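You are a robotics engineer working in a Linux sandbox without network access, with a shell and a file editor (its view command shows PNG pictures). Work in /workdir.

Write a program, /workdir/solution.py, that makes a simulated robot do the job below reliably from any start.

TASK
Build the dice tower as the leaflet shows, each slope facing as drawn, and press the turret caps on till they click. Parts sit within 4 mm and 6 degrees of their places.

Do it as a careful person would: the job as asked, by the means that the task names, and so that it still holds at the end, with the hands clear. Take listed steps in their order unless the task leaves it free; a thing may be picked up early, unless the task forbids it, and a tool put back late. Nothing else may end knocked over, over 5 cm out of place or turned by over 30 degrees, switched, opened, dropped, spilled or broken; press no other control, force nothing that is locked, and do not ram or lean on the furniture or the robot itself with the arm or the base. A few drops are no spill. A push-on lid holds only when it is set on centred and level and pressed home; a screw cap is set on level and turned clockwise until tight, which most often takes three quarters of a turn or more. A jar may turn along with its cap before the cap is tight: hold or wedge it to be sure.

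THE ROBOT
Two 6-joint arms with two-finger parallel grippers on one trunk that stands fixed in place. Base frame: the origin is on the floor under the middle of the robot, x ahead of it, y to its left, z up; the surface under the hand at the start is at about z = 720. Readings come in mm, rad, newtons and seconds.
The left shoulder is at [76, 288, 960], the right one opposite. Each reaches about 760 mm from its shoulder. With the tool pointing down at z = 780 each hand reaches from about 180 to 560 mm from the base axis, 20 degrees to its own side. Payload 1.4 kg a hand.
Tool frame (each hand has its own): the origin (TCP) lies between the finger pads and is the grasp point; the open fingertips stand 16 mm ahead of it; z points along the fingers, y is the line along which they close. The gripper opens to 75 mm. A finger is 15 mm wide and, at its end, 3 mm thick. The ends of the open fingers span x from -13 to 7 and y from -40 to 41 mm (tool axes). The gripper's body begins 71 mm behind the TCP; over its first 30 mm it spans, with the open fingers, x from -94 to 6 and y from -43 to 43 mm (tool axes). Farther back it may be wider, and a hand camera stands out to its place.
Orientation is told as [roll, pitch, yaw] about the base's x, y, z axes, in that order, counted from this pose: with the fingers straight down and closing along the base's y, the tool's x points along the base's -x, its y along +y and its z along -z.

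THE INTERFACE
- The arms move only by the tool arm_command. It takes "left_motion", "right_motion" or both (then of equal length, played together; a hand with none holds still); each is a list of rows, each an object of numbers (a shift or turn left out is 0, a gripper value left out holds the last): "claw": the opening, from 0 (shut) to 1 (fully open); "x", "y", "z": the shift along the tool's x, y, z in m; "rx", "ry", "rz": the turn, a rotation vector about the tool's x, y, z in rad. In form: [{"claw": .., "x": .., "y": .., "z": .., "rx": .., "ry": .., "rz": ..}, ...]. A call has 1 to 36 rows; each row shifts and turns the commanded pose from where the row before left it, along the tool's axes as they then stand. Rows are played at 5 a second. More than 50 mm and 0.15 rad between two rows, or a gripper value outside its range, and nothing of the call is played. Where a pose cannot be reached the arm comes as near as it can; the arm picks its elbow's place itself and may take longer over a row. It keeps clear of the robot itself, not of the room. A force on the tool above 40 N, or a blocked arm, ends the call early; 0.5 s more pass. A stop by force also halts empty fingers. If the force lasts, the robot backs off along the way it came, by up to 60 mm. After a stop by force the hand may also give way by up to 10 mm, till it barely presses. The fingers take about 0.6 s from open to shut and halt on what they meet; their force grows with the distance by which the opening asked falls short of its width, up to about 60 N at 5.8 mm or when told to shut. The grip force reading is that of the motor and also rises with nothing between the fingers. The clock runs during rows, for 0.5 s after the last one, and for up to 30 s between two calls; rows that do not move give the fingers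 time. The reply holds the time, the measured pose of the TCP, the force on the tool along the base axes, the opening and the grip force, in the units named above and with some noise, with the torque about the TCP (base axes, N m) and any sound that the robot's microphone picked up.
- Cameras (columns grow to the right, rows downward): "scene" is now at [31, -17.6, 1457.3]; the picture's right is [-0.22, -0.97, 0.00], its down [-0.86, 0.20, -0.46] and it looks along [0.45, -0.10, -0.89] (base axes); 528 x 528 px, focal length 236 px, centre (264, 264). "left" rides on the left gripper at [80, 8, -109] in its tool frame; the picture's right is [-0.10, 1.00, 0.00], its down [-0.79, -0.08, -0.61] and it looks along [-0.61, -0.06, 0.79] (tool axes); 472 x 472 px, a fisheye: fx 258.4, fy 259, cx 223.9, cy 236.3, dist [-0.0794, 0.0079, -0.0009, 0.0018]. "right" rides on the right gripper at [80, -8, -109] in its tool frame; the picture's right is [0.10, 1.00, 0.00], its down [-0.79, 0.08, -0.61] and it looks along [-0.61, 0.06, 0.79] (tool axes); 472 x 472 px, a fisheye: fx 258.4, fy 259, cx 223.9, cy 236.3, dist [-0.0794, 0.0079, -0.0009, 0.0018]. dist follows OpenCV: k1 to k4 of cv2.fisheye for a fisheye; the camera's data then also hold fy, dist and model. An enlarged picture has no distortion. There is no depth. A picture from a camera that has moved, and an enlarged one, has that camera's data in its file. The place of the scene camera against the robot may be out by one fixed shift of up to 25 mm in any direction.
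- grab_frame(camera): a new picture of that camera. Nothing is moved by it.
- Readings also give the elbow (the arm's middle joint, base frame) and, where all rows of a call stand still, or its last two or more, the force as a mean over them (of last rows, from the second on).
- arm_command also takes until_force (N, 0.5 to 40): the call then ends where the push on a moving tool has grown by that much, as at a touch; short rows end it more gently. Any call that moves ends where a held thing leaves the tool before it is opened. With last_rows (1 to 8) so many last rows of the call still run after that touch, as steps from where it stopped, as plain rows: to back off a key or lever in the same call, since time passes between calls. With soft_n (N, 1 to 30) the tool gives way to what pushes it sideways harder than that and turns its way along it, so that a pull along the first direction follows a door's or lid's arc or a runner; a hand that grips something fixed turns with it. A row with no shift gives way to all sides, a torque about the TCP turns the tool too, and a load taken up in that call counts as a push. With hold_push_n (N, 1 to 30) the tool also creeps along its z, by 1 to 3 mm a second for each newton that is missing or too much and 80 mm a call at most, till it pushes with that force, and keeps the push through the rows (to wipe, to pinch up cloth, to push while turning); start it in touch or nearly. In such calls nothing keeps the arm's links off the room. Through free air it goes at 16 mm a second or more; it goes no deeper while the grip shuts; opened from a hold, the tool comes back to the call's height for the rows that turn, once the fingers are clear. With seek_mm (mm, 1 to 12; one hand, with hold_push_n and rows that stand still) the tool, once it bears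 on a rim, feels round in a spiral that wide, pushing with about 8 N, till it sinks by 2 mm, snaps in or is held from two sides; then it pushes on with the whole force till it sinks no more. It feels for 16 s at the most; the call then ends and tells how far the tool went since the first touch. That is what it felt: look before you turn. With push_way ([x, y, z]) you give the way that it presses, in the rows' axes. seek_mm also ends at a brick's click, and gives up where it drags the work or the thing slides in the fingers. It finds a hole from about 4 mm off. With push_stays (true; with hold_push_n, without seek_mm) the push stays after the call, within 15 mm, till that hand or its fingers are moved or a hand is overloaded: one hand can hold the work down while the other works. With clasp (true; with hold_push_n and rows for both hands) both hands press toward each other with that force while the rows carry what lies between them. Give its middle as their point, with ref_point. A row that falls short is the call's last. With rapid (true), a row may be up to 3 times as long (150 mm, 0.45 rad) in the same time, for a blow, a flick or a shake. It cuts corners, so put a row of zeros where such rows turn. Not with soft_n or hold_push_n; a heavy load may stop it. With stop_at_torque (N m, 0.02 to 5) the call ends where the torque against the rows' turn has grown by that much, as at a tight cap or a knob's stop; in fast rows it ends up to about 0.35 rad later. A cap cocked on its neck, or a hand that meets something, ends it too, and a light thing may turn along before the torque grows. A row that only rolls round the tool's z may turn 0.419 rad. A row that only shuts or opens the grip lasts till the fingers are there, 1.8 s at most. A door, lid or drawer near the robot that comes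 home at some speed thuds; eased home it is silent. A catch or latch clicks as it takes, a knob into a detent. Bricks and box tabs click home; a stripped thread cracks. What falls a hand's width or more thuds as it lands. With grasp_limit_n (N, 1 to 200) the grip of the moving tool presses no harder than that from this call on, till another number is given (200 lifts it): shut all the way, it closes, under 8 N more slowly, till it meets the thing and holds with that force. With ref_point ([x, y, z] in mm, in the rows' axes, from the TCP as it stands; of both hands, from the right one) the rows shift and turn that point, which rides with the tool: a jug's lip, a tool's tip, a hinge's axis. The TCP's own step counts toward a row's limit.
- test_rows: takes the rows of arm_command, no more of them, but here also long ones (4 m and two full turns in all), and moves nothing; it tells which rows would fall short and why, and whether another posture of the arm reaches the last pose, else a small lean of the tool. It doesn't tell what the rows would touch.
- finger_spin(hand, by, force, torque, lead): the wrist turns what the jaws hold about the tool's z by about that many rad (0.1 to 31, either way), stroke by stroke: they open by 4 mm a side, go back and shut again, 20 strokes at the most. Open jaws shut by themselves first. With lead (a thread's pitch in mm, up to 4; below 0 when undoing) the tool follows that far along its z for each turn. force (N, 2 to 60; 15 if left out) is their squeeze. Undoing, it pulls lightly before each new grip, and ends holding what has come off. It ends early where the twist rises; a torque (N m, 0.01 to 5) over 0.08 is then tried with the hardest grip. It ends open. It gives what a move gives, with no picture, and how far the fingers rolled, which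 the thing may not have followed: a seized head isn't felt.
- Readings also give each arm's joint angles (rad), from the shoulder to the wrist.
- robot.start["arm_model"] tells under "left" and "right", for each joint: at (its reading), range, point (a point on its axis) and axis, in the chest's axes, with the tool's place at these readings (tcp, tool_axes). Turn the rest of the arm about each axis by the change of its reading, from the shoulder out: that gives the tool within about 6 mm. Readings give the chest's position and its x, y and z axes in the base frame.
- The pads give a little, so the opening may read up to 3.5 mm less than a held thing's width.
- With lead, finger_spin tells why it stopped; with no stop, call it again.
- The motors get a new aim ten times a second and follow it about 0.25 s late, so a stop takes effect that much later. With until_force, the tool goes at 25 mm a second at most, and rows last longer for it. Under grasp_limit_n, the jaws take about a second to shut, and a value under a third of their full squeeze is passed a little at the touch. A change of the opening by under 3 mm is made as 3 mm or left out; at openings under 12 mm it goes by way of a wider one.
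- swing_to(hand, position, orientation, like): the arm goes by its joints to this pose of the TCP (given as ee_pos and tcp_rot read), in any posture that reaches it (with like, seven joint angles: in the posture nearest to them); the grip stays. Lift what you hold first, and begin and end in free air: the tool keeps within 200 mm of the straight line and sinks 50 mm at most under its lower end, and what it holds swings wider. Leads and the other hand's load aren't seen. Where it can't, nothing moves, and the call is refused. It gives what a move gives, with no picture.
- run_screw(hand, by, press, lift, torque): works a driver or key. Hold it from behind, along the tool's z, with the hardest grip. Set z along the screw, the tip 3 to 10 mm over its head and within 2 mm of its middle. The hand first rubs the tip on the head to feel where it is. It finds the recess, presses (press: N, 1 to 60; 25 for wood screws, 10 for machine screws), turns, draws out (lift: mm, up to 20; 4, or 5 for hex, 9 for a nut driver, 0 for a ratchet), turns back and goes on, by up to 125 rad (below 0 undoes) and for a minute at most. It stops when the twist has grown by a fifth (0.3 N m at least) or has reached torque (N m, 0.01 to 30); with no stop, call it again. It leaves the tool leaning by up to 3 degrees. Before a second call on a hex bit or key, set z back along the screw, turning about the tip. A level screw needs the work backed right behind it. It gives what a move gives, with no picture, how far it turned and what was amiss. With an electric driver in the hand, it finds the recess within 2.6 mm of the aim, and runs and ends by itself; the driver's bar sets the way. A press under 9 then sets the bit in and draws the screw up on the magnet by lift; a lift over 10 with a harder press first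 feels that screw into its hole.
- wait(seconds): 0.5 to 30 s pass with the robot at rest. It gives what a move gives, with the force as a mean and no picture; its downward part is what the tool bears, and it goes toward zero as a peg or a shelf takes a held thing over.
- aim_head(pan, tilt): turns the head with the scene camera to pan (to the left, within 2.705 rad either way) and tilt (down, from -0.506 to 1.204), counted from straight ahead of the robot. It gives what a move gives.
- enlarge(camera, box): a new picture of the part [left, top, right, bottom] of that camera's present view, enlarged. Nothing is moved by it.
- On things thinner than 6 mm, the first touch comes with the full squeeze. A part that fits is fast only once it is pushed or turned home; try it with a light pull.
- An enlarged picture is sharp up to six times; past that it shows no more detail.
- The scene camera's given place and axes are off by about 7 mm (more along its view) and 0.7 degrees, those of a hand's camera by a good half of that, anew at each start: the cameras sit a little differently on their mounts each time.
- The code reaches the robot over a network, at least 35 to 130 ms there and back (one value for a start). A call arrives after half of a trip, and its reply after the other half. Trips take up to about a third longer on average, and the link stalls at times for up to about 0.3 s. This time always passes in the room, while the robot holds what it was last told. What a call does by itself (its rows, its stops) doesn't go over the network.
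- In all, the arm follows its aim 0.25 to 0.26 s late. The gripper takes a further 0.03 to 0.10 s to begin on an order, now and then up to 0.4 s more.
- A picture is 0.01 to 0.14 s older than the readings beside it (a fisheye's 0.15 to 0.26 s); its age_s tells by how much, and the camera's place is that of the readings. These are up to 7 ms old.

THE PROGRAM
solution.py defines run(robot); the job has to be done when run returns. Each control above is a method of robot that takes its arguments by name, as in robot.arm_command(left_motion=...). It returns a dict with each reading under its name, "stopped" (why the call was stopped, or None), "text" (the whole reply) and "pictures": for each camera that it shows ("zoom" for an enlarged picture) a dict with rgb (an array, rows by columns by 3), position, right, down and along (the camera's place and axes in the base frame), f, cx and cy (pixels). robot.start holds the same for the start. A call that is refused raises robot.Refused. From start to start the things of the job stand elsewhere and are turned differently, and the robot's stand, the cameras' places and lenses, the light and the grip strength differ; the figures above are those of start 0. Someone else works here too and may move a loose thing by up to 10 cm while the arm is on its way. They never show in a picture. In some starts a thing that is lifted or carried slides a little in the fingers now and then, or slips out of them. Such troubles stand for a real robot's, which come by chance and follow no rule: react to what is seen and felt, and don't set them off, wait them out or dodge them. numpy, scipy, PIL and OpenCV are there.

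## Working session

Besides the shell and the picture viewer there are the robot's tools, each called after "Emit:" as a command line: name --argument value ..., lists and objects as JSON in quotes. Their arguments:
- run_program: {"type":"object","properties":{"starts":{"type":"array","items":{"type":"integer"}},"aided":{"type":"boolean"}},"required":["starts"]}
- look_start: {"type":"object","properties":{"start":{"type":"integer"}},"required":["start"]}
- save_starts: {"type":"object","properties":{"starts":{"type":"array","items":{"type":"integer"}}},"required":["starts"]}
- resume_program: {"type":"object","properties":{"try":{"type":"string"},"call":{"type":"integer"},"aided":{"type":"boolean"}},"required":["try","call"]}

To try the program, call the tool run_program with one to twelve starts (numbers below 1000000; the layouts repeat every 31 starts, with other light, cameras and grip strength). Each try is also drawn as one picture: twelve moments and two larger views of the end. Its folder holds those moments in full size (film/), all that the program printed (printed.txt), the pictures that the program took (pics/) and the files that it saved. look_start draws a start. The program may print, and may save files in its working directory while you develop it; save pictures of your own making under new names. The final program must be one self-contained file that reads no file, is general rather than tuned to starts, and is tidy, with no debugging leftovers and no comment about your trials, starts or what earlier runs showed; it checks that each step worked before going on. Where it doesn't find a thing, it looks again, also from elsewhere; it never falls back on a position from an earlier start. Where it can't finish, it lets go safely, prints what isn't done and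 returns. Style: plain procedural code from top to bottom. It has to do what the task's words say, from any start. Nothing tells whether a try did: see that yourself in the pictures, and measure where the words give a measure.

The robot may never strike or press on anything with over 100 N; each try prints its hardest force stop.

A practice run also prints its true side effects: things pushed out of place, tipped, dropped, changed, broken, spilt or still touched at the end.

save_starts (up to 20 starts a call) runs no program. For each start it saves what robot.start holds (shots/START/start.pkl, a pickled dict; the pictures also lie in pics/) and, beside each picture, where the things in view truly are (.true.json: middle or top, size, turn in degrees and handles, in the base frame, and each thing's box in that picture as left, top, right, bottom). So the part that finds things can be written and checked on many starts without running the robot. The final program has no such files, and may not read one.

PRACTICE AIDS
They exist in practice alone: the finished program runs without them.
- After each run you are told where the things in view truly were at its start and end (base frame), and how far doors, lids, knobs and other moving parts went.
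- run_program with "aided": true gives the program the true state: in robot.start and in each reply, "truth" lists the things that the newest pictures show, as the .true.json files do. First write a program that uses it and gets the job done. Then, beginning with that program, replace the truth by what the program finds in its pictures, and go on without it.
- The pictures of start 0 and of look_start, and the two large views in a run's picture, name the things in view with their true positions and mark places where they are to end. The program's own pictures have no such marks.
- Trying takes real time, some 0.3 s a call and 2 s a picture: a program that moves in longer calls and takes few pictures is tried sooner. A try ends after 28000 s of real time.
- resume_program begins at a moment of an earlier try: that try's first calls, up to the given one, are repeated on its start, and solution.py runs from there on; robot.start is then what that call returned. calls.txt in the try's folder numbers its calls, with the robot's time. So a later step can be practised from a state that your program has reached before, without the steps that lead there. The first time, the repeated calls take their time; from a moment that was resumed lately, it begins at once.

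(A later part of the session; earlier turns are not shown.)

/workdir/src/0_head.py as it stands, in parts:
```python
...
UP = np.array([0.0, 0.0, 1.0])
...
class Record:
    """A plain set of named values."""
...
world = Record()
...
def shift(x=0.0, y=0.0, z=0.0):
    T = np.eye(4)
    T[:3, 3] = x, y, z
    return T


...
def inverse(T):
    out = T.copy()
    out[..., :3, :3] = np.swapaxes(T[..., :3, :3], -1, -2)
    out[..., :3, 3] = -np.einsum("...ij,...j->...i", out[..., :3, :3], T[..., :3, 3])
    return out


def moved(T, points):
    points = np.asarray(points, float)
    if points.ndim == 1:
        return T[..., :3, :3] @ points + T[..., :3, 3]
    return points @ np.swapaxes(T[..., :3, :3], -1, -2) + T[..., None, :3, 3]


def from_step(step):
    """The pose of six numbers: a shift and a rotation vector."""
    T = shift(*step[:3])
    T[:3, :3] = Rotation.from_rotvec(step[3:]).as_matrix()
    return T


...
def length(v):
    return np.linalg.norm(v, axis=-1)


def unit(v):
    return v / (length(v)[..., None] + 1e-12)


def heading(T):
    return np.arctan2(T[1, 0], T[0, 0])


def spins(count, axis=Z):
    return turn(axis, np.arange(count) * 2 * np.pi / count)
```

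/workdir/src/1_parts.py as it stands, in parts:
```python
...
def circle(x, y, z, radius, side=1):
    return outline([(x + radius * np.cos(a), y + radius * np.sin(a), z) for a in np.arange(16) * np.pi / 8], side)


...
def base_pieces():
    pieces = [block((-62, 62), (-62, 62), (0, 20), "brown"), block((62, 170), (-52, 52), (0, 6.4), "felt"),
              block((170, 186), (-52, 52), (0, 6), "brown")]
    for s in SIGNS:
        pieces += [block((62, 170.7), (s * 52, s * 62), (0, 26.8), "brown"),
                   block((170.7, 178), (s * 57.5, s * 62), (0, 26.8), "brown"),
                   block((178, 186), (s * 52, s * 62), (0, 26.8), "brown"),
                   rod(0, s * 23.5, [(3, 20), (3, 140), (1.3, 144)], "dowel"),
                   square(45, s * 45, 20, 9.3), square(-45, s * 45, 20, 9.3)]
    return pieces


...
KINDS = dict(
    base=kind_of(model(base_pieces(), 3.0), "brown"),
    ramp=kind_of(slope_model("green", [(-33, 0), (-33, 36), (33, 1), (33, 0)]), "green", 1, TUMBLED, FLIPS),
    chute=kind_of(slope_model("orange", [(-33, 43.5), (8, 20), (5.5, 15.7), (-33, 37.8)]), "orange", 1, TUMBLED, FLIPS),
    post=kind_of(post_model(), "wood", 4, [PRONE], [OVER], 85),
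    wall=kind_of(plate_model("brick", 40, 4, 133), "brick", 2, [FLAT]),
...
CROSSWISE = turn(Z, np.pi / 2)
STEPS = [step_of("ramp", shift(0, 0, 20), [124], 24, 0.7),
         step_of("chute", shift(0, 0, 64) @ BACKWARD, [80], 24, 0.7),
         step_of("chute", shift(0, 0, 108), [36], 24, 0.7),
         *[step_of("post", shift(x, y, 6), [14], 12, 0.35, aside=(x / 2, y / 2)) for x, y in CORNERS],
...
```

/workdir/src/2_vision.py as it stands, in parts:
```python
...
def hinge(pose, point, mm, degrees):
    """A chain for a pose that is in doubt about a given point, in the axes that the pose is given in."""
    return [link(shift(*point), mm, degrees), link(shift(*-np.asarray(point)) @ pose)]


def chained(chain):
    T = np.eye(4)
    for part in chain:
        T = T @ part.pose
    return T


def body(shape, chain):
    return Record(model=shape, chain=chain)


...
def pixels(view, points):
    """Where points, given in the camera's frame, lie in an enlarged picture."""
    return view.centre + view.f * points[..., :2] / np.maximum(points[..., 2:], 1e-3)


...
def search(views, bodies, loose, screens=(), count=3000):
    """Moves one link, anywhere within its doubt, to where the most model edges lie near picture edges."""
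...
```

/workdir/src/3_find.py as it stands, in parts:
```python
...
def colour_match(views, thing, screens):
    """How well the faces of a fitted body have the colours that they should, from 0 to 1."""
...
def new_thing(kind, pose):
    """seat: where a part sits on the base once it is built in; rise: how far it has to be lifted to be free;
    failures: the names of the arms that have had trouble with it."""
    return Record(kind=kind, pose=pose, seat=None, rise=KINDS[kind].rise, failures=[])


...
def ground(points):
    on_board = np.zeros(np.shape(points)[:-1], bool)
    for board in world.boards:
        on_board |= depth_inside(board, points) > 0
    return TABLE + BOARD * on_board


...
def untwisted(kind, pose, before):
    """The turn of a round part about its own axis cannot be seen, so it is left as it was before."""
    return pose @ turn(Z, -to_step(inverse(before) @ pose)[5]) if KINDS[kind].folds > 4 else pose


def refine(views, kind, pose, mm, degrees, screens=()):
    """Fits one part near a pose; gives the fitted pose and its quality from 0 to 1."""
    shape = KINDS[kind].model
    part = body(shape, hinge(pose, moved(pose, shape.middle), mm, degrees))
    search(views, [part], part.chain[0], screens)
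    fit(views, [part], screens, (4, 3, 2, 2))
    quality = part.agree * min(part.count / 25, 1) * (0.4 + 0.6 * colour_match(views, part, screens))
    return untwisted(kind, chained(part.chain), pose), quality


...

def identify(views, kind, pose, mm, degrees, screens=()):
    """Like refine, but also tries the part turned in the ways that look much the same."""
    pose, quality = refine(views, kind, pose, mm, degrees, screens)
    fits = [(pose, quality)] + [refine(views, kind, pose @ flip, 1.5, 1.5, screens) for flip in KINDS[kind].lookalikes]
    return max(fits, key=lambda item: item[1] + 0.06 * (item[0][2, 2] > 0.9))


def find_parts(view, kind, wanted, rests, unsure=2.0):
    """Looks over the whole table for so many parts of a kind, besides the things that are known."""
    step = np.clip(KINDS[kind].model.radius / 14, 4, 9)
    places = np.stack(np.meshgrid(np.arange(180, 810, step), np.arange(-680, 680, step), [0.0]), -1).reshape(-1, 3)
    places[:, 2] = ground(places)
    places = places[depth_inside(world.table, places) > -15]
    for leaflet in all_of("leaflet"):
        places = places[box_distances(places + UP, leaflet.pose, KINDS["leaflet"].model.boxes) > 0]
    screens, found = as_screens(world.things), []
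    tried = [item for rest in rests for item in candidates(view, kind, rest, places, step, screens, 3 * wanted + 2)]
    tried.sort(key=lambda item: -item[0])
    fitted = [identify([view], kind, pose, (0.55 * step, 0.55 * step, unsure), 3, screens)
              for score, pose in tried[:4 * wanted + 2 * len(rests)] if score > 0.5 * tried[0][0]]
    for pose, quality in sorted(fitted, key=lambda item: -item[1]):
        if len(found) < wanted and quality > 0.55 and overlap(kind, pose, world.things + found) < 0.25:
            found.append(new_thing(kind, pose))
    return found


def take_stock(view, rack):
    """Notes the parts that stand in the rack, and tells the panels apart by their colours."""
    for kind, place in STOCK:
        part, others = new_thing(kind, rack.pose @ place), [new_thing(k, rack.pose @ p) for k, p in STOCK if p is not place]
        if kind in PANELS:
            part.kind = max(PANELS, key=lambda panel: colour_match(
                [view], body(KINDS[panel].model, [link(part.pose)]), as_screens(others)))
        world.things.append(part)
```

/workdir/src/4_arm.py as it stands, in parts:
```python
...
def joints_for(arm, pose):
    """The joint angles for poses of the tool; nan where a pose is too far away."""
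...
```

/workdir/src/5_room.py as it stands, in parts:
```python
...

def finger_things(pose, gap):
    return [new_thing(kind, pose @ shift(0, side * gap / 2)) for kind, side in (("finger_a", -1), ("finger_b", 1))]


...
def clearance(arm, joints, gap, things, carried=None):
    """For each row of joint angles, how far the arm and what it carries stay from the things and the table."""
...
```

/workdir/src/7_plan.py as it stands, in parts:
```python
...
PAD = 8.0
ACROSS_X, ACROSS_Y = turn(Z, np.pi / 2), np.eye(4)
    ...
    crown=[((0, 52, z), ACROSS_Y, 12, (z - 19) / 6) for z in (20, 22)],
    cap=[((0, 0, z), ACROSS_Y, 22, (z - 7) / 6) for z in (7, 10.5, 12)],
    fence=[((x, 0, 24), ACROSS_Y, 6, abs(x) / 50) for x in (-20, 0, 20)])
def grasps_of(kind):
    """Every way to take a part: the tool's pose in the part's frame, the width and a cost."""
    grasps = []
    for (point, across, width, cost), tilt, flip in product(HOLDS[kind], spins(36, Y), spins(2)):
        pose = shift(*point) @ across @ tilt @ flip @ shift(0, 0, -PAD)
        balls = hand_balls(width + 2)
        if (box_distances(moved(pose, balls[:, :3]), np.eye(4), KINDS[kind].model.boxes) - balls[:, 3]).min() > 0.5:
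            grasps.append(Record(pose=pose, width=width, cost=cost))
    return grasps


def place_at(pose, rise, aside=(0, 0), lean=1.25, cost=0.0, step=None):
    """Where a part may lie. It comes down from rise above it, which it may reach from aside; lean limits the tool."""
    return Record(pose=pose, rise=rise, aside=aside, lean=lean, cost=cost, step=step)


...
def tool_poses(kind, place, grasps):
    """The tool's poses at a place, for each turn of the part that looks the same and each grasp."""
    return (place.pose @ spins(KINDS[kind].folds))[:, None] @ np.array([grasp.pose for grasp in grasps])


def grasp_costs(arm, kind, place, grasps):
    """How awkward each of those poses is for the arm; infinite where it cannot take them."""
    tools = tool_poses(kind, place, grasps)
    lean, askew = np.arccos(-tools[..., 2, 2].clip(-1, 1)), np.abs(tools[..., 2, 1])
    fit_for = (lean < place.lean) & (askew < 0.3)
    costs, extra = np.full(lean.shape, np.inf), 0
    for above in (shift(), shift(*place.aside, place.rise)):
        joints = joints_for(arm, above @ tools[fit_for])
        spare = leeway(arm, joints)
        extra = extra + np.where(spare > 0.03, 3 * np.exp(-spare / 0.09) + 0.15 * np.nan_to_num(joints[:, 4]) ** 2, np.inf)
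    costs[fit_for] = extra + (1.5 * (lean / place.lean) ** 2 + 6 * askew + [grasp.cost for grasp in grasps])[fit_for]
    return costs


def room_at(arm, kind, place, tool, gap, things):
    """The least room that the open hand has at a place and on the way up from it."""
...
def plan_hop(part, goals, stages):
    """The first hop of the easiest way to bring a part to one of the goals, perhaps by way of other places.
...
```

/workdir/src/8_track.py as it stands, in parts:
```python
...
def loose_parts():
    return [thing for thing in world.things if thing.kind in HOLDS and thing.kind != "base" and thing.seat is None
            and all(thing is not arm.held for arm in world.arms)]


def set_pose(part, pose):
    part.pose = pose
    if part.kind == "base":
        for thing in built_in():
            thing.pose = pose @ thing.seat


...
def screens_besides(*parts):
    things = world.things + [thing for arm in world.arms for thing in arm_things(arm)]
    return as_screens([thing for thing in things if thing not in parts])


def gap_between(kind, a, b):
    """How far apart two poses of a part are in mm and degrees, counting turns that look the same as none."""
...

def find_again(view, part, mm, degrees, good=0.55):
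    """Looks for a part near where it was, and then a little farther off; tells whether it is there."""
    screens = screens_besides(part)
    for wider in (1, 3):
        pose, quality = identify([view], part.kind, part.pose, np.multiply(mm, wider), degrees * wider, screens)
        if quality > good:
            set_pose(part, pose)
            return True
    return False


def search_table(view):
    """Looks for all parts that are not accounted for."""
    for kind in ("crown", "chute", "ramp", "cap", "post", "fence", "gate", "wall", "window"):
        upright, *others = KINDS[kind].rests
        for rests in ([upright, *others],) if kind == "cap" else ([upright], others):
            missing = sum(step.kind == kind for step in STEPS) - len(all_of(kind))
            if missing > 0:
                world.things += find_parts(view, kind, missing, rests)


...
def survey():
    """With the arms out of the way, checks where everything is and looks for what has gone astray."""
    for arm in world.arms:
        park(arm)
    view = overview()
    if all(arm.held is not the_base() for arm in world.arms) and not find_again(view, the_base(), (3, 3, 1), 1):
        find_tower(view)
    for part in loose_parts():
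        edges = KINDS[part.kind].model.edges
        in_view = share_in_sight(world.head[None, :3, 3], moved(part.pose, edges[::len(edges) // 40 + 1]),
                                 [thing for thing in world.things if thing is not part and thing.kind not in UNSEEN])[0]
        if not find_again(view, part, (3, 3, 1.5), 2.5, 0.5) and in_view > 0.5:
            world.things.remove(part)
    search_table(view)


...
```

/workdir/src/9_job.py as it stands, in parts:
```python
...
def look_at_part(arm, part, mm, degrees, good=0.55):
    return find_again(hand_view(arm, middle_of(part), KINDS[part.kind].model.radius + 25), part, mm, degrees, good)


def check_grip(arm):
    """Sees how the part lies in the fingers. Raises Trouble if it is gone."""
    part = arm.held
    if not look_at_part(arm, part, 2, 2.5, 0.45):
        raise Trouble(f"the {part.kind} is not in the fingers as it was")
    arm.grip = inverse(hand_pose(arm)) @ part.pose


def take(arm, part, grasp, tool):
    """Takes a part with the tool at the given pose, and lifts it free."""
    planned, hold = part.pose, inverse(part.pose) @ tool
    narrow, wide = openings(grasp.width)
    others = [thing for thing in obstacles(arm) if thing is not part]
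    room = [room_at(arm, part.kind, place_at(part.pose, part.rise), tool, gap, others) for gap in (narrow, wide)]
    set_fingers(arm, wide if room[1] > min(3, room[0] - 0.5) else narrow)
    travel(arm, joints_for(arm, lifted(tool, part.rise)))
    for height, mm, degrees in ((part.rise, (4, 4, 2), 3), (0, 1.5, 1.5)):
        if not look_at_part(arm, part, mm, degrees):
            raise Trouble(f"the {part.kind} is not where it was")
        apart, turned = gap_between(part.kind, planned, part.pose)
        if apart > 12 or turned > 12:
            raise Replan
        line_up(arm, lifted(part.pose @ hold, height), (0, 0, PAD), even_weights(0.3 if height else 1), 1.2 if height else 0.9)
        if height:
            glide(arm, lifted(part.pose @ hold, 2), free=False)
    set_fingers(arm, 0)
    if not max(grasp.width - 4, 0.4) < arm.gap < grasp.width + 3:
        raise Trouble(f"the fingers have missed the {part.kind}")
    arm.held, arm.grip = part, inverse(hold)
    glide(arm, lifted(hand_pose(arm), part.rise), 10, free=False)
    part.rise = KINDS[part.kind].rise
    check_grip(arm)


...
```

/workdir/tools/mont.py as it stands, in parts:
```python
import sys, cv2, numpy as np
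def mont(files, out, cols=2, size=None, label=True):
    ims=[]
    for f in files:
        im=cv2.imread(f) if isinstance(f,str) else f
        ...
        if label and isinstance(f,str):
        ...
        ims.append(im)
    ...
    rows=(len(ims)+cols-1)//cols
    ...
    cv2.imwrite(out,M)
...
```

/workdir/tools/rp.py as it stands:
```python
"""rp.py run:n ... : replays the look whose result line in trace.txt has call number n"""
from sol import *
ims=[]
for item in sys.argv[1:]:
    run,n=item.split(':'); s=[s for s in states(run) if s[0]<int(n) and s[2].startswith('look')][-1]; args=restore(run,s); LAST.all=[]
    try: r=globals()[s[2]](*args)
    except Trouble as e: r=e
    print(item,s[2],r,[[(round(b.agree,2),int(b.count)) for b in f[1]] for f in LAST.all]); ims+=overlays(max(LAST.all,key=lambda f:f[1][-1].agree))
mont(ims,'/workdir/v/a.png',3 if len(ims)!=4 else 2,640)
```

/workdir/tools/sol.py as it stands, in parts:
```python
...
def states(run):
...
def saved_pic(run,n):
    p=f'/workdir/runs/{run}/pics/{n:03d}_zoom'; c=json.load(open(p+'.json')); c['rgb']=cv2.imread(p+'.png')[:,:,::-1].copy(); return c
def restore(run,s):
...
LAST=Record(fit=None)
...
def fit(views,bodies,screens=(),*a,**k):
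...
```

```bash
cd /workdir && python3 - <<'E'
import re
s=open('tools/sol.py').read()
s=s.replace("""    p=f'/workdir/runs/{run}/pics/{n:03d}_zoom'; c=""","""    calls=[int(l.split()[0]) for l in open(f'/workdir/runs/{run}/calls.txt') if 'enlarge' in l]
    files=sorted(glob.glob(f'/workdir/runs/{run}/pics/*_zoom.png'),key=lambda f:int(os.path.basename(f).split('_')[0]))
    p=files[calls.index(n)-len(calls)][:-4]; c=""")
open('tools/sol.py','w').write(s)
E
cut -c1-230 runs/013_start0/trace.txt | grep -v ' \. ' | head -80; wc -l runs/013_start0/calls.txt; cat runs/013_start0/printed.txt | head; cut -c1-230 runs/013_start5/trace.txt | grep -v ' \. ' | grep -n "look_at\|take\|RAISE"
```

```text
   1    2.1 = route left 1 cpu 0.0
   3    8.5 = route right 1 cpu 0.0
   4   12.1 first_survey 
  15   14.4   = route left 1 cpu 0.0
  17   36.0   = sight_base True
  17   36.0   = route left 1 cpu 0.0
  19   40.7   = sight_base True
  19   40.7   = route left 1 cpu 0.0
  21   46.3   = sight_base True
  21   46.3   = route left 1 cpu 0.0
  23   53.4   = sight_base True
  23   53.4   = route left 1 cpu 0.0
  25   57.5   = sight_base True
  25   57.5   = route left 1 cpu 0.0
  27   61.2   = sight_base True
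  27   61.2   = route left 1 cpu 0.0
  28   69.0   = route right 1 cpu 0.0
  30   74.3   = sight_base True
  30   74.3   = route right 1 cpu 0.0
  32   80.3   = sight_base True
  32   80.3   = route right 1 cpu 0.0
  34   84.6   = sight_base True
  34   84.6   = route right 1 cpu 0.0
  36   90.9   = sight_base True
  36   90.9   = route right 1 cpu 0.0
  38   98.2   = sight_base True
  38   98.2   = route right 1 cpu 0.0
  40  102.5   = sight_base True
  40  102.5   = route right 1 cpu 0.1
  41  109.2  = calibrate_arms [9 23 -2 46 -10 -3] [19 6 4 21 40 -24]
  47  109.2  = search_table post@[287 -351 728 5 0] post@[296 -412 728 5 1] post@[297 -460 728 5 1] post@[302 -515 728 5 0] wall@[467 -336 728 4 0] window@[472 -391 727 4 1] wall@[476 -446 727 4 1] gate@[482 -501 727 5 0] fence@[3
  47  109.2 ready_base 
  47  109.2  = plan_hop left grasp[0 0 26 58] T[281 -110 753 0] place[334 408 720 -14] T[334 408 754 0] q[-1.00 1.07 1.11 0.95 -0.00 -1.03][0.30 0.57 2.08 0.49 0.00 0.55] cpu 0.2
  47  109.2  take left chute@[281 -111 719 2 0] grasp[0 0 26 58] T[281 -110 753 0]
  48  122.5   = set_fingers 75.0 -> 75.0
  48  122.5   = route left 2 cpu 0.1
  51  132.2   = look_at_part True q 0.86 [-3.7 -0.1 -1.0][-0.1 0.7 -0.3]
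  54  137.7   = line_up 0.72 in 3
  56  139.9   = look_at_part True q 0.81 [-0.2 1.5 -0.0][0.2 0.0 0.0]
  60  147.0   = line_up 1.05 in 4
  61  148.6   = set_fingers 0.0 -> 57.4
  63  151.2   = look_at_part True q 0.81 [-0.9 -0.8 -0.5][-0.7 0.4 -0.2]
  63  151.2  set_down left place[334 408 720 -14] T[334 408 754 0]
  63  151.2   = route left 2 cpu 0.0
  65  158.4   = look_at_part True q 0.79 [-0.1 0.1 -0.0][0.1 0.3 -0.1]
  66  161.2   = line_up 0.87 in 0
  67  163.3   let_go left 55
  69  166.6    = set_fingers 66.9 -> 67.4
  71  168.9   = look_at_part True q 0.88 [0.1 1.2 -0.5][0.5 0.4 0.1]
  71  168.9 ready_base 
  71  168.9   RAISE plan_hop Trouble('no way to take the cap')
  71  168.9 back_off left
  71  168.9 back_off right
  71  168.9 survey 
  71  168.9  = route left 1 cpu 0.0
  78  179.6  = search_table post@[287 -351 728 5 0] post@[297 -413 730 5 3] post@[297 -460 728 5 2] post@[304 -519 729 4 1] wall@[467 -336 727 4 1] window@[470 -389 726 4 2] wall@[478 -447 725 5 0] gate@[483 -502 727 5 0] fence@[3
  78  179.6 ready_base 
  78  179.6   RAISE plan_hop Trouble('no way to take the cap')
  78  179.6 back_off left
  78  179.6 back_off right
  78  179.6 survey 
  84  179.6  = search_table post@[288 -351 728 5 0] post@[299 -416 730 5 4] post@[297 -460 727 5 0] post@[305 -522 731 4 2] wall@[467 -336 727 4 1] window@[472 -392 725 4 1] wall@[479 -449 724 5 0] gate@[483 -503 726 5 0] fence@[3
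  84  179.6 ready_base 
  84  179.6   RAISE plan_hop Trouble('no way to take the cap')
  84  179.6 back_off left
  84  179.6 back_off right
  84  179.6 survey 
  90  179.6  = search_table post@[292 -358 729 5 2] post@[298 -416 731 5 4] post@[300 -466 729 5 2] post@[306 -523 732 4 3] wall@[467 -337 727 4 1] window@[472 -391 725 4 1] wall@[479 -449 724 5 0] gate@[484 -503 725 5 0] fence@[3
  90  179.6 ready_base 
  90  179.6   RAISE plan_hop Trouble('no way to take the cap')
  90  179.6 back_off left
  90  179.6 back_off right
  90  179.6 survey 
  96  179.6  = search_table post@[295 -361 730 4 4] post@[296 -413 731 5 3] post@[302 -470 729 5 4] post@[306 -524 732 4 3] wall@[468 -337 726 5 1] window@[471 -390 725 4 1] wall@[480 -449 724 5 0] gate@[487 -507 725 5 2] fence@[3
  96  179.6 ready_base 
  96  179.6  = plan_hop right grasp[0 0 12 22] T[364 -85 740 46] place[263 -224 720 -4] T[264 -218 738 40] q[0.40 0.61 2.28 -0.19 -0.70 -0.93][0.81 0.91 1.98 0.82 0.43 -0.57] cpu 2.8
  96  179.6  take right cap@[365 -67 734 -97 86] grasp[0 0 12 22] T[364 -85 740 46]
  97  210.5   = set_fingers 42.0 -> 42.0
  97  210.5   = route right 3 cpu 0.1
 100  220.7   = look_at_part True q 0.78 [1.7 -1.2 -4.8][6.1 -0.3 2.4]
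122 runs/013_start0/calls.txt
no way to take the cap
no way to take the cap
no way to take the cap
no way to take the cap
the cap is not where it was
no way to take the cap
no way to take the cap
Stopped no way to take the cap
calls 122 sim 249.5 real 528 cpu 86
34:  48  105.3  take right base@[567 -61 720 72 0] grasp[80 57 17 10] T[536 28 744 30]
37:  52  129.6   = look_at_part True q 0.68 [-2.5 2.4 0.2][0.5 -0.1 0.2]
39:  59  140.2   = look_at_part False q 0.55 [0.0 0.0 0.0][0.0 0.0 0.0]
40:  59  140.2   RAISE take Trouble('the base is not where it was')
49:  70  157.2  take right base@[566 -61 721 72 0] grasp[80 57 17 10] T[535 28 745 30]
52:  74  172.4   = look_at_part True q 0.69 [-1.8 2.5 -1.1][0.5 0.2 0.2]
54:  77  176.6   = look_at_part False q 0.50 [0.0 0.0 0.0][0.0 0.0 0.0]
55:  77  176.6   RAISE take Trouble('the base is not where it was')
64:  88  191.1  take right base@[566 -61 721 72 0] grasp[80 57 17 10] T[535 28 745 30]
67:  92  208.2   = look_at_part True q 0.70 [-1.5 1.5 -1.0][0.5 0.2 -0.0]
69:  95  212.3   = look_at_part False q 0.53 [0.0 0.0 0.0][0.0 0.0 0.0]
70:  95  212.3   RAISE take Trouble('the base is not where it was')
79: 106  227.1  take right base@[566 -61 721 72 0] grasp[80 57 17 10] T[535 28 745 30]
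82: 110  242.6   = look_at_part True q 0.69 [-1.8 2.9 -0.4][0.6 0.1 0.2]
84: 117  253.5   = look_at_part False q 0.53 [0.0 0.0 0.0][0.0 0.0 0.0]
85: 117  253.5   RAISE take Trouble('the base is not where it was')
94: 129  271.4  take right base@[566 -61 722 72 0] grasp[80 57 17 10] T[535 28 745 30]
97: 133  287.0   = look_at_part True q 0.69 [2.3 2.9 1.8][0.8 -0.4 -0.0]
99: 137  292.7   = look_at_part False q 0.54 [0.0 0.0 0.0][0.0 0.0 0.0]
100: 137  292.7   RAISE take Trouble('the base is not where it was')
109: 148  307.6  take right base@[565 -61 723 72 0] grasp[80 57 17 10] T[534 29 747 30]
112: 152  323.0   = look_at_part True q 0.70 [0.3 1.8 -2.2][0.6 0.0 0.2]
114: 157  330.3   = look_at_part False q 0.51 [0.0 0.0 0.0][0.0 0.0 0.0]
115: 157  330.3   RAISE take Trouble('the base is not where it was')
124: 168  347.6  take right base@[566 -61 721 72 0] grasp[80 57 17 10] T[535 28 745 30]
127: 172  362.9   = look_at_part True q 0.68 [-1.3 1.1 -0.8][0.5 0.2 0.1]
129: 177  370.4   = look_at_part False q 0.54 [0.0 0.0 0.0][0.0 0.0 0.0]
130: 177  370.4   RAISE take Trouble('the base is not where it was')
```

```bash
cd /workdir && grep "look_at_part" runs/013_start0/trace.txt | tail -3; cd tools && python3 rp.py 013_start5:52 013_start5:59 013_start0:100 013_start0:$(grep "look_at_part False" ../runs/013_start0/trace.txt | head -1 | awk '{print $1}') 013_start0:56 013_start0:63
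```

```text
  71  168.9   = look_at_part True q 0.88 [0.1 1.2 -0.5][0.5 0.4 0.1]
 100  220.7   = look_at_part True q 0.78 [1.7 -1.2 -4.8][6.1 -0.3 2.4]
 104  226.3   = look_at_part False q 0.41 [0.0 0.0 0.0][0.0 0.0 0.0]
013_start5:52 look_at_part True [[(np.float64(0.88), 682)]]
013_start5:59 look_at_part False [[(np.float64(0.88), 537)], [(np.float64(0.88), 537)]]
013_start0:100 look_at_part True [[(np.float64(0.84), 104)]]
013_start0:104 look_at_part False [[(np.float64(0.78), 72)], [(np.float64(0.78), 72)]]
013_start0:56 look_at_part True [[(np.float64(0.91), 456)], [(np.float64(0.75), 408)], [(np.float64(0.82), 430)], [(np.float64(0.76), 468)]]
013_start0:63 look_at_part True [[(np.float64(0.89), 454)], [(np.float64(0.74), 408)], [(np.float64(0.73), 430)], [(np.float64(0.78), 468)]]
```

View /workdir/v/a.png

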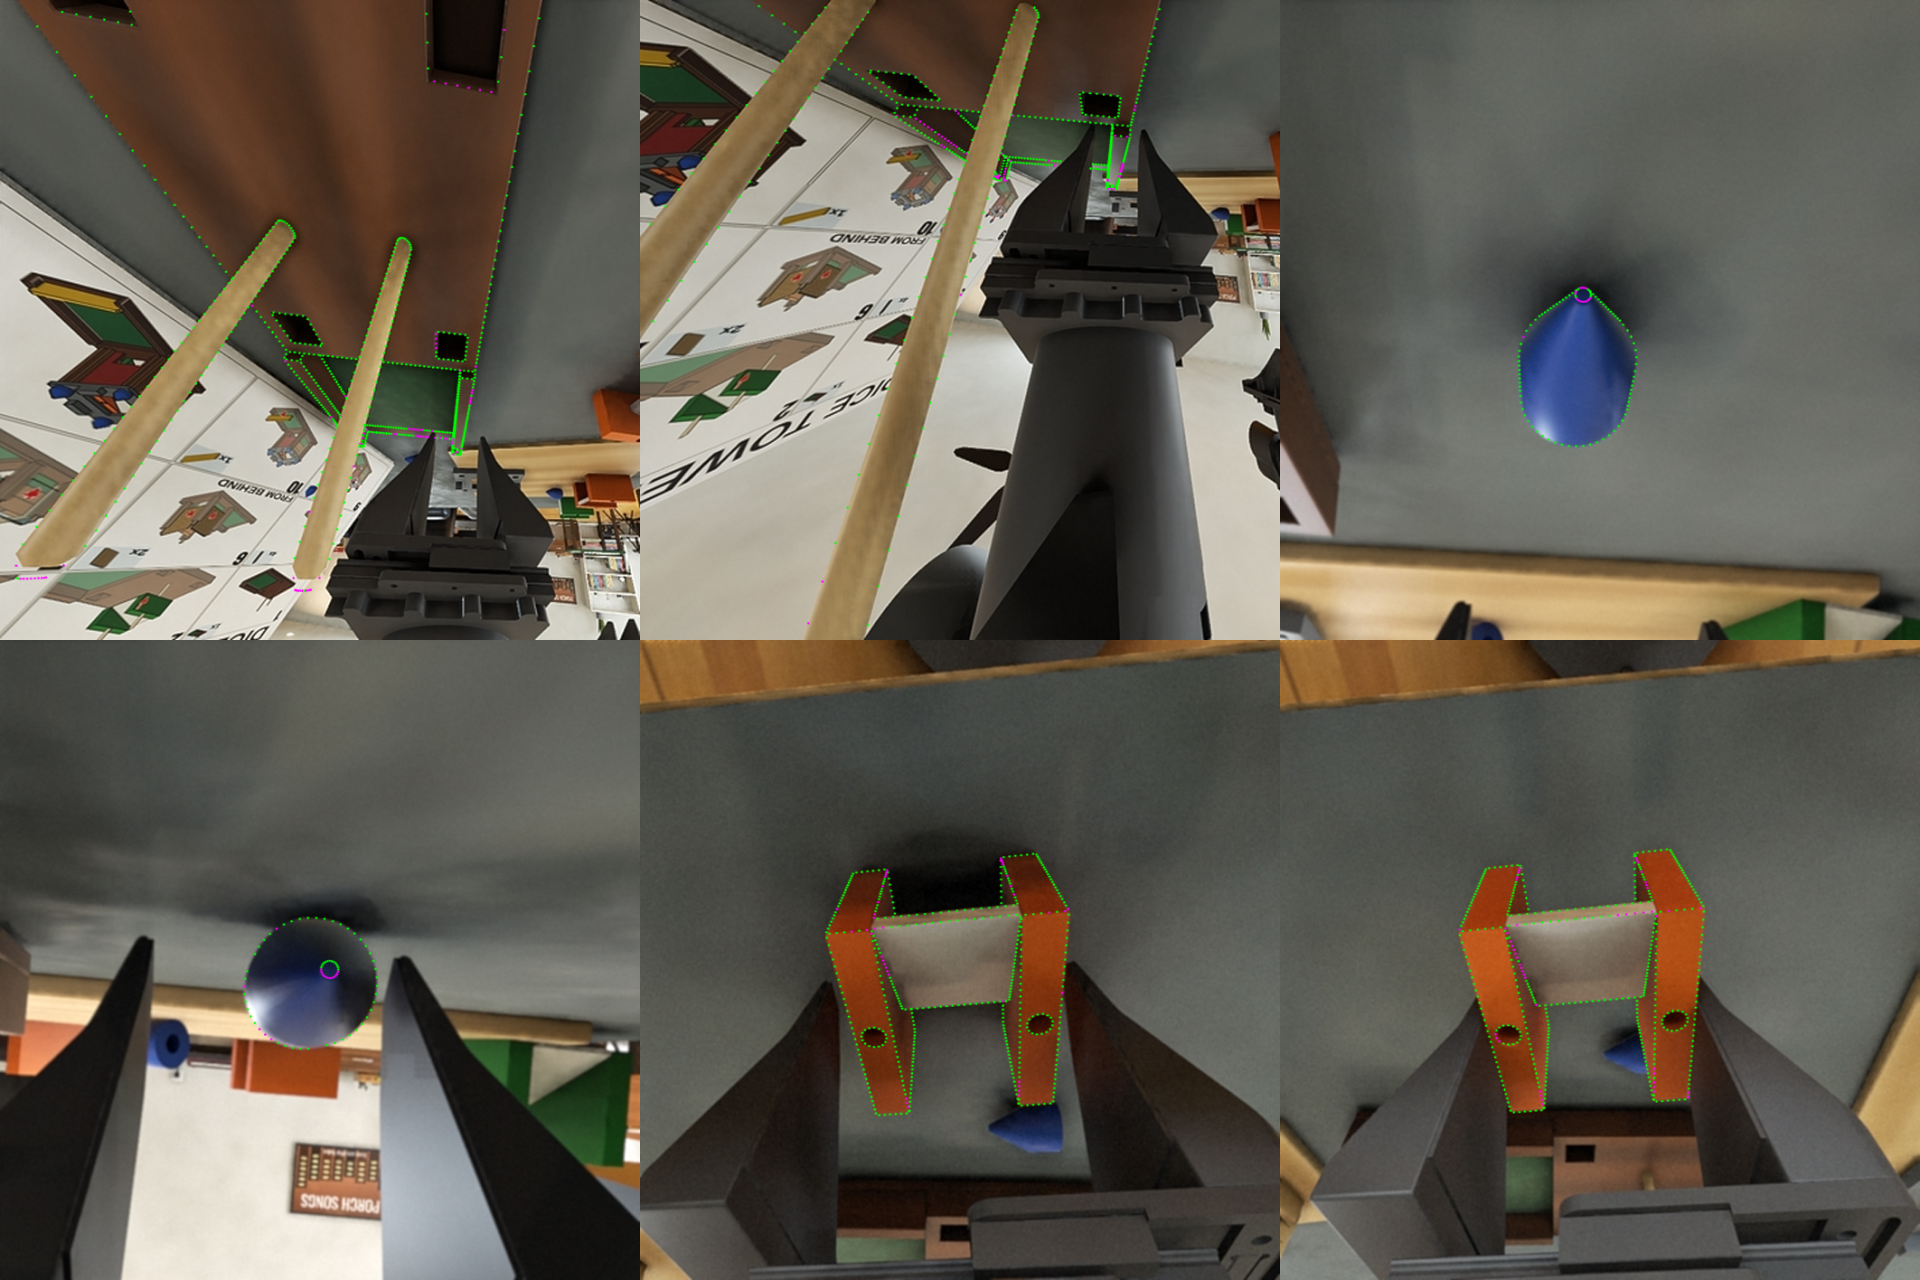

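```bash
cd /workdir/tools && cat > /tmp/t1.py <<'E'
import sys; sys.path.insert(0,'/workdir/tools')
from sol import *
run='013_start5'
s=[s for s in states(run) if s[0]<52 and s[2].startswith('look')][-1]; args=restore(run,s); look_at_part(*args)
v,b,sc=LAST.fit; v=v[0]; T=inverse(chained(v.chain))@chained(b[0].chain)
ims=[]
for sg in (-1,1):
    S=10; c=pixels(v,moved(T,(0,sg*23.5,138))); lo=(c-32).astype(int).clip(0); im=cv2.resize(np.ascontiguousarray(v.rgb[lo[1]:lo[1]+64,lo[0]:lo[0]+64,::-1]),None,fx=S,fy=S,interpolation=cv2.INTER_CUBIC)
    for r,z,col in ((3,136,(255,0,0)),(3,138,(0,255,0)),(3,140,(0,0,255)),(2,142,(255,0,255))):
        for a in np.arange(0,6.28,0.15):
            p=(pixels(v,moved(T,(r*np.cos(a),sg*23.5+r*np.sin(a),z)))-lo+.5)*S-.5; cv2.circle(im,(int(p[0]),int(p[1])),1,col,-1)
    ims.append(im)
mont(ims,'/workdir/v/a.png',2,640)
E
python3 /tmp/t1.py
```

```text
(no output)
```

View /workdir/v/a.png

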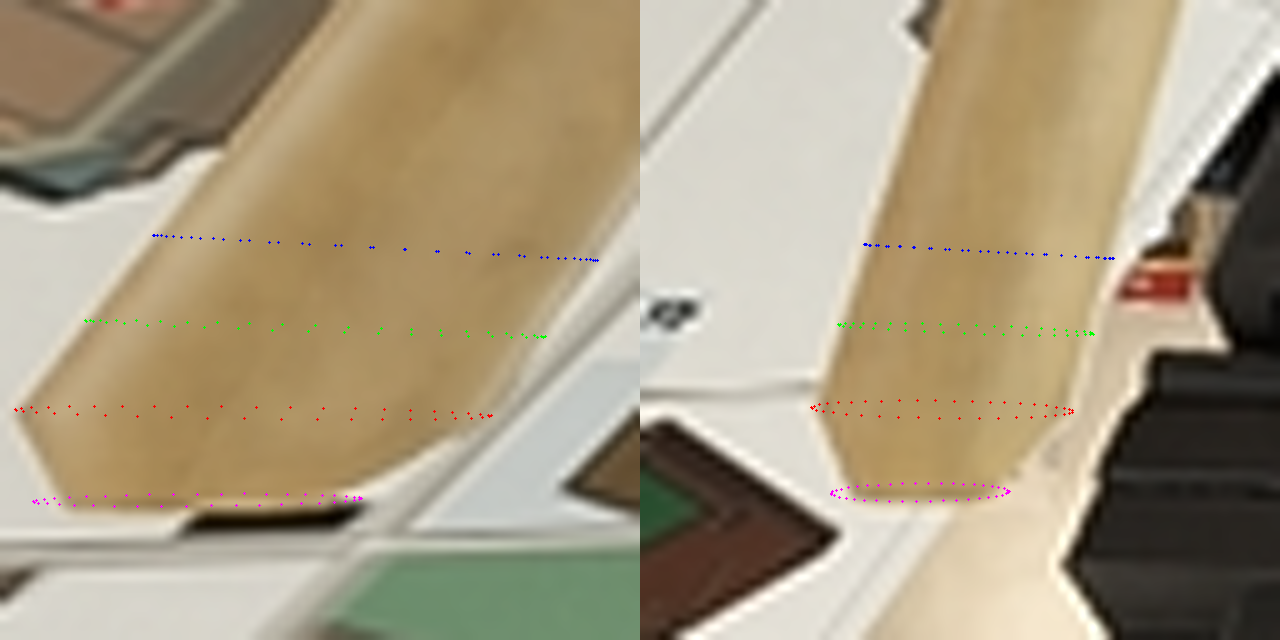

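```bash
cd /workdir && python3 - <<'E'
def sub(f,a,b,n=1):
    s=open(f).read(); assert s.count(a)>=1,(f,a); assert n==0 or s.count(a)==n,(f,a,s.count(a)); open(f,'w').write(s.replace(a,b))
open('tools/ed.py','w').write('''def sub(f,a,b,n=1):
    import glob
    f=glob.glob('/workdir/src/%s*.py'%f)[0] if len(f)<3 else f
    s=open(f).read(); assert s.count(a)>=1,(f,a); assert n==0 or s.count(a)==n,(f,a,s.count(a)); open(f,'w').write(s.replace(a,b))
def func(f,name,new):
    import glob,re
    f=glob.glob('/workdir/src/%s*.py'%f)[0]; s=open(f).read()
    m=re.search(r'^def %s\\(.*?(?=^\\S|\\Z)'%name,s,re.S|re.M); m=re.search(r'^def %s\\(.*?(?=\\n\\n\\n|\\n\\Z)'%name,s,re.S|re.M); assert m,name
    s=s[:m.start()]+new.strip('\\n')+s[m.end():] if new.strip() else s[:m.start()]+s[m.end()+3:]
    open(f,'w').write(s)
''')
E
cd tools && python3 - <<'E'
from ed import *
sub('1','[(3, 20), (3, 140), (1.3, 144)]','[(3, 20), (3, 140), (1.5, 142)]')
sub('1','[124], 24','[122], 24'); sub('1','[80], 24','[78], 24'); sub('1','[36], 24','[34], 24')
func('3','refine','''
def refine(views, kind, pose, mm, degrees, screens=()):
    """Fits one part near a pose; gives the fitted pose, and how well its edges and its colours agree, from 0 to 1."""
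    shape = KINDS[kind].model
    part = body(shape, hinge(pose, moved(pose, shape.middle), mm, degrees))
    search(views, [part], part.chain[0], screens)
    fit(views, [part], screens, (4, 3, 2, 2))
    return untwisted(kind, chained(part.chain), pose), part.agree * min(part.count / 25, 1), colour_match(views, part, screens)
''')
func('3','identify','''
def identify(views, kind, pose, mm, degrees, screens=(), colour_share=0.6):
    """Like refine, but also tries the part turned in the ways that look much the same; gives a pose and its quality."""
    fits = [refine(views, kind, pose, mm, degrees, screens)]
    fits += [refine(views, kind, fits[0][0] @ flip, 1.5, 1.5, screens) for flip in KINDS[kind].lookalikes]
    fits = [(pose, edges * (1 - colour_share + colour_share * colours)) for pose, edges, colours in fits]
    return max(fits, key=lambda item: item[1] + 0.06 * (item[0][2, 2] > 0.9))


def settled(kind, pose):
    """The pose at which a part rests on the table or on a board, if there is one close to the given pose; else None."""
    shape, best = KINDS[kind].model, None
    if KINDS[kind].folds > 4:
        ups = [np.r_[unit(pose[2, :2]) * length(rest[2, :2]), rest[2, 2]] for rest in KINDS[kind].rests]
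    else:
        ups = [(rest @ spin)[2, :3] for rest in KINDS[kind].rests for spin in spins(KINDS[kind].folds)]
    up = pose[:3, :3] @ max(ups, key=lambda up: up @ pose[2, :3])
    if up[2] > 0.975:
        middle, axis = moved(pose, shape.middle), np.cross(up, UP)
        level = shift(*middle) @ from_step(np.r_[0, 0, 0, unit(axis) * np.arcsin(length(axis))]) @ shift(*-middle) @ pose
        corners = moved(level, shape.corners)
        drop = corners[:, 2].min() - ground(middle)
        best = shift(0, 0, -drop) @ level if abs(drop) < 6 else None
    return best
''')
func('8','find_again','''
def find_again(view, part, mm, degrees, good=0.55):
    """Looks for a part near where it was, first as lying level, then a little farther off; tells whether it is there."""
    screens, mm = screens_besides(part), np.ones(3) * mm
    tries = [(part.pose, mm, degrees), (part.pose, 3 * mm, 3 * degrees)]
    level = None if part.racked or any(arm.held is part for arm in world.arms) else settled(part.kind, part.pose)
    if level is not None:
        tries.insert(0, (level, (*mm[:2], 0.8), (0.4, 0.4, degrees)))
    for number, doubts in enumerate(tries):
        pose, quality = identify([view], part.kind, *doubts, screens, 0.25)
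        if quality > good + 0.08 * (number == 0):
            set_pose(part, pose)
            return True
    return False
''')
sub('3','''    """seat: where a part sits on the base once it is built in; rise: how far it has to be lifted to be free;
    failures: the names of the arms that have had trouble with it."""
    return Record(kind=kind, pose=pose, seat=None, rise=KINDS[kind].rise, failures=[])''','''    """seat: where a part sits on the base once it is built in; rise: how far it has to be lifted to be free;
    racked: whether it stands in the rack; failures: the names of the arms that have had trouble with it."""
    return Record(kind=kind, pose=pose, seat=None, rise=KINDS[kind].rise, racked=False, failures=[])''')
sub('3','''        world.things.append(part)''','''        part.racked = True
        world.things.append(part)''')
sub('3','''            found.append(new_thing(kind, pose))
    return found''','''            found.append(new_thing(kind, pose))
    return found''')
sub('8','''        if not find_again(view, part, (3, 3, 1.5), 2.5, 0.5) and in_view > 0.5:
            world.things.remove(part)''','''        before = part.pose
        if not find_again(view, part, (3, 3, 1.5), 2.5, 0.5) and in_view > 0.5:
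            world.things.remove(part)
        elif np.all(np.less(gap_between(part.kind, before, part.pose), (7, 6))):
            part.pose = before''')
sub('8','''    for part in loose_parts():
        find_again(view, part, (2, 2, 1), 2)
    search_table(view)''','''    search_table(view)''')
sub('8','''                world.things += find_parts(view, kind, missing, rests)''','''                for part in find_parts(view, kind, missing, rests):
                    world.things.append(part)
                    find_again(view, part, 2, 2)''')
sub('9','''    part.rise = KINDS[part.kind].rise
    check_grip(arm)''','''    part.rise, part.racked = KINDS[part.kind].rise, False
    check_grip(arm)''')
sub('7','''cap=[((0, 0, z), ACROSS_Y, 22, (z - 7) / 6) for z in (7, 10.5, 12)],''','''cap=[((0, 0, z), ACROSS_Y, 22, (z - 8.5) / 6) for z in (8.5, 10.5)],''')
sub('7','''shift(0, 0, -PAD)
''','''shift(0, 0, -PAD - 2.5 * (kind == "cap"))
''')
sub('7','''    fit_for = (lean < place.lean) & (askew < 0.3)
''','''    lowest = (tools[..., 2, :] @ HAND_OUTLINE.T).min(-1) - askew * [grasp.width / 2 + 4 for grasp in grasps]
    fit_for = (lean < place.lean) & (askew < 0.3) & (lowest > ground(place.pose[:3, 3]) + 1.2)
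''')
sub('5','''

def finger_things''','''HAND_OUTLINE = np.array([(x, 0, z, 1.0) for x, z in ((5.6, 16), (-5.3, 16), (-16.6, 4), (-72, -52), (-96, -71), (118, -115))])


def finger_things''')
sub('5','''float)
HAND_OUTLINE''','''float)
HAND_OUTLINE''')
E
sed -n 1,16p ../src/5_room.py; cat > /tmp/t2.py <<'E'
import sys; sys.path.insert(0,'/workdir/tools')
from sol import *
run='013_start0'
s=[s for s in states(run) if s[0]==71 and s[2]=='plan_hop'][0]; part,goals,stages=restore(run,s)
for t in world.things: t.racked=False
print(part.pose); part.pose=settled('cap',part.pose); print(part.pose)
t=time.time(); r=plan_hop(part,goals,stages); print(r[0].name,r[1].pose,r[2],r[4],time.time()-t)
E
python3 /tmp/t2.py
```

```text
# ---------------------------------------------------------------- keeping clear

MARGIN = 28.0
LEVERS = np.array([500, 500, 420, 300, 240, 140])
FINGER = KINDS["finger_b"].model
FINGER_POINTS = np.vstack([FINGER.edges[::2], FINGER.spots[:90], FINGER.corners])
HAND_BALLS = np.array([(x, y, -86, 17) for x in np.linspace(-83, -7, 6) for y in np.linspace(-33, 33, 5)]
                      + [(-44, 0, z, 37) for z in range(-125, -200, -24)]
                      + [(x, 0, -137, 17) for x in (0, 22, 44, 66)] + [(94, 0, -126, 26)], float)
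HAND_OUTLINE = np.array([(x, 0, z, 1.0) for x, z in ((5.6, 16), (-5.3, 16), (-16.6, 4), (-72, -52), (-96, -71), (118, -115))])


def finger_things(pose, gap):
    return [new_thing(kind, pose @ shift(0, side * gap / 2)) for kind, side in (("finger_a", -1), ("finger_b", 1))]
[[ -0.01   1.    -0.07 365.62]
 [ -0.08  -0.07  -0.99 -66.98]
 [ -1.    -0.     0.08 732.76]
 [  0.     0.     0.     1.  ]]
[[ -0.     1.    -0.07 365.63]
 [  0.    -0.07  -1.   -66.93]
 [ -1.    -0.     0.   731.  ]
 [  0.     0.     0.     1.  ]]Traceback (most recent call last):
  File "/tmp/t2.py", line 7, in <module>
    t=time.time(); r=plan_hop(part,goals,stages); print(r[0].name,r[1].pose,r[2],r[4],time.time()-t)
                     ~~~~~~~~^^^^^^^^^^^^^^^^^^^
  File "/workdir/src/7_plan.py", line 114, in plan_hop
    raise Trouble(f"no way to take the {part.kind}")
sol.Trouble: no way to take the cap
```

```bash
cd /workdir && cat > /tmp/t2.py <<'E'
import sys; sys.path.insert(0,'/workdir/tools')
from sol import *
run='013_start0'
s=[s for s in states(run) if s[0]==71 and s[2]=='plan_hop'][0]; part,goals,stages=restore(run,s)
for t in world.things: t.racked=False
part.pose=settled('cap',part.pose)
G=world.grasps['cap']; print(len(G),len(goals),len(stages))
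for t in world.things: print(t.kind,t.pose[:3,3],np.degrees(heading(t.pose)))
pl=place_at(part.pose,part.rise); things=[t for t in world.things if t is not part]
for arm in world.arms:
    c=grasp_costs(arm,'cap',pl,G); T=tool_poses('cap',pl,G); cg=np.array([grasp_costs(arm,'cap',p,G).min(0) for p in goals+stages]).min(0)
    print(arm.name,np.isfinite(c).sum())
    for g in range(len(G)):
        if np.isfinite(c[:,g]).any() and np.isfinite(cg[g]):
            s=c[:,g].argmin(); print(g,G[g].pose[:3,2],G[g].pose[:3,3],'z',T[s,g][:3,2],'x',T[s,g][:3,0],round(c[s,g],1),round(cg[g],1),'room %.1f'%room_at(arm,'cap',pl,T[s,g],27,things), 'self %.1f'%clearance(arm,joints_for(arm,T[s,g])[None],27,[part])[0])
E
python3 /tmp/t2.py
```

```text
144 30 25
mast [  0.   0. 720.] 0.0
base [488.33 -76.15 720.  ] -95.61094658872766
rack [ 295.06 -433.7   720.  ] 4.907342651692772
leaflet [692.66 -40.01 720.  ] -8.29714419540281
post [ 287.49 -350.89  728.35] 5.23345348369495
post [ 295.79 -411.62  728.15] 4.536486210171093
post [ 296.8  -460.14  728.05] 4.99387255017313
post [ 301.67 -515.22  727.9 ] 4.678796027005559
wall [ 466.52 -336.09  727.92] 4.435686391485574
window [ 471.56 -390.99  726.54] 4.093807557562813
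wall [ 476.47 -445.76  726.58] 4.47808758421953
gate [ 481.93 -501.35  727.34] 4.610907809971788
fence [ 357.38 -386.26  727.69] 95.21755593764598
crown [551.67 171.09 723.04] 79.95122099147912
chute [526.48 380.4  720.55] 117.51920320256866
chute [333.53 408.79 714.55] -14.321515985207052
ramp [265.54 116.12 726.57] -110.71048727843939
cap [365.63 -66.93 731.  ] 175.82975693407315
cap [403.26 141.55 739.75] 38.214884680194785
cap [531.39  49.12 729.73] 27.226722810852635
cap [198.57 187.2  730.29] 2.09927995982501
left 28
right 44
101 [ 0.64  0.   -0.77] [-6.75  0.   18.54] z [ 0.05  0.76 -0.64] x [-0.05 -0.64 -0.77] 1.3 0.9 room -1.0 self 0.7
116 [-0.64  0.   -0.77] [ 6.75  0.   18.54] z [ 0.05  0.76 -0.64] x [-0.05 -0.64 -0.77] 1.3 0.9 room -1.0 self 0.7
```

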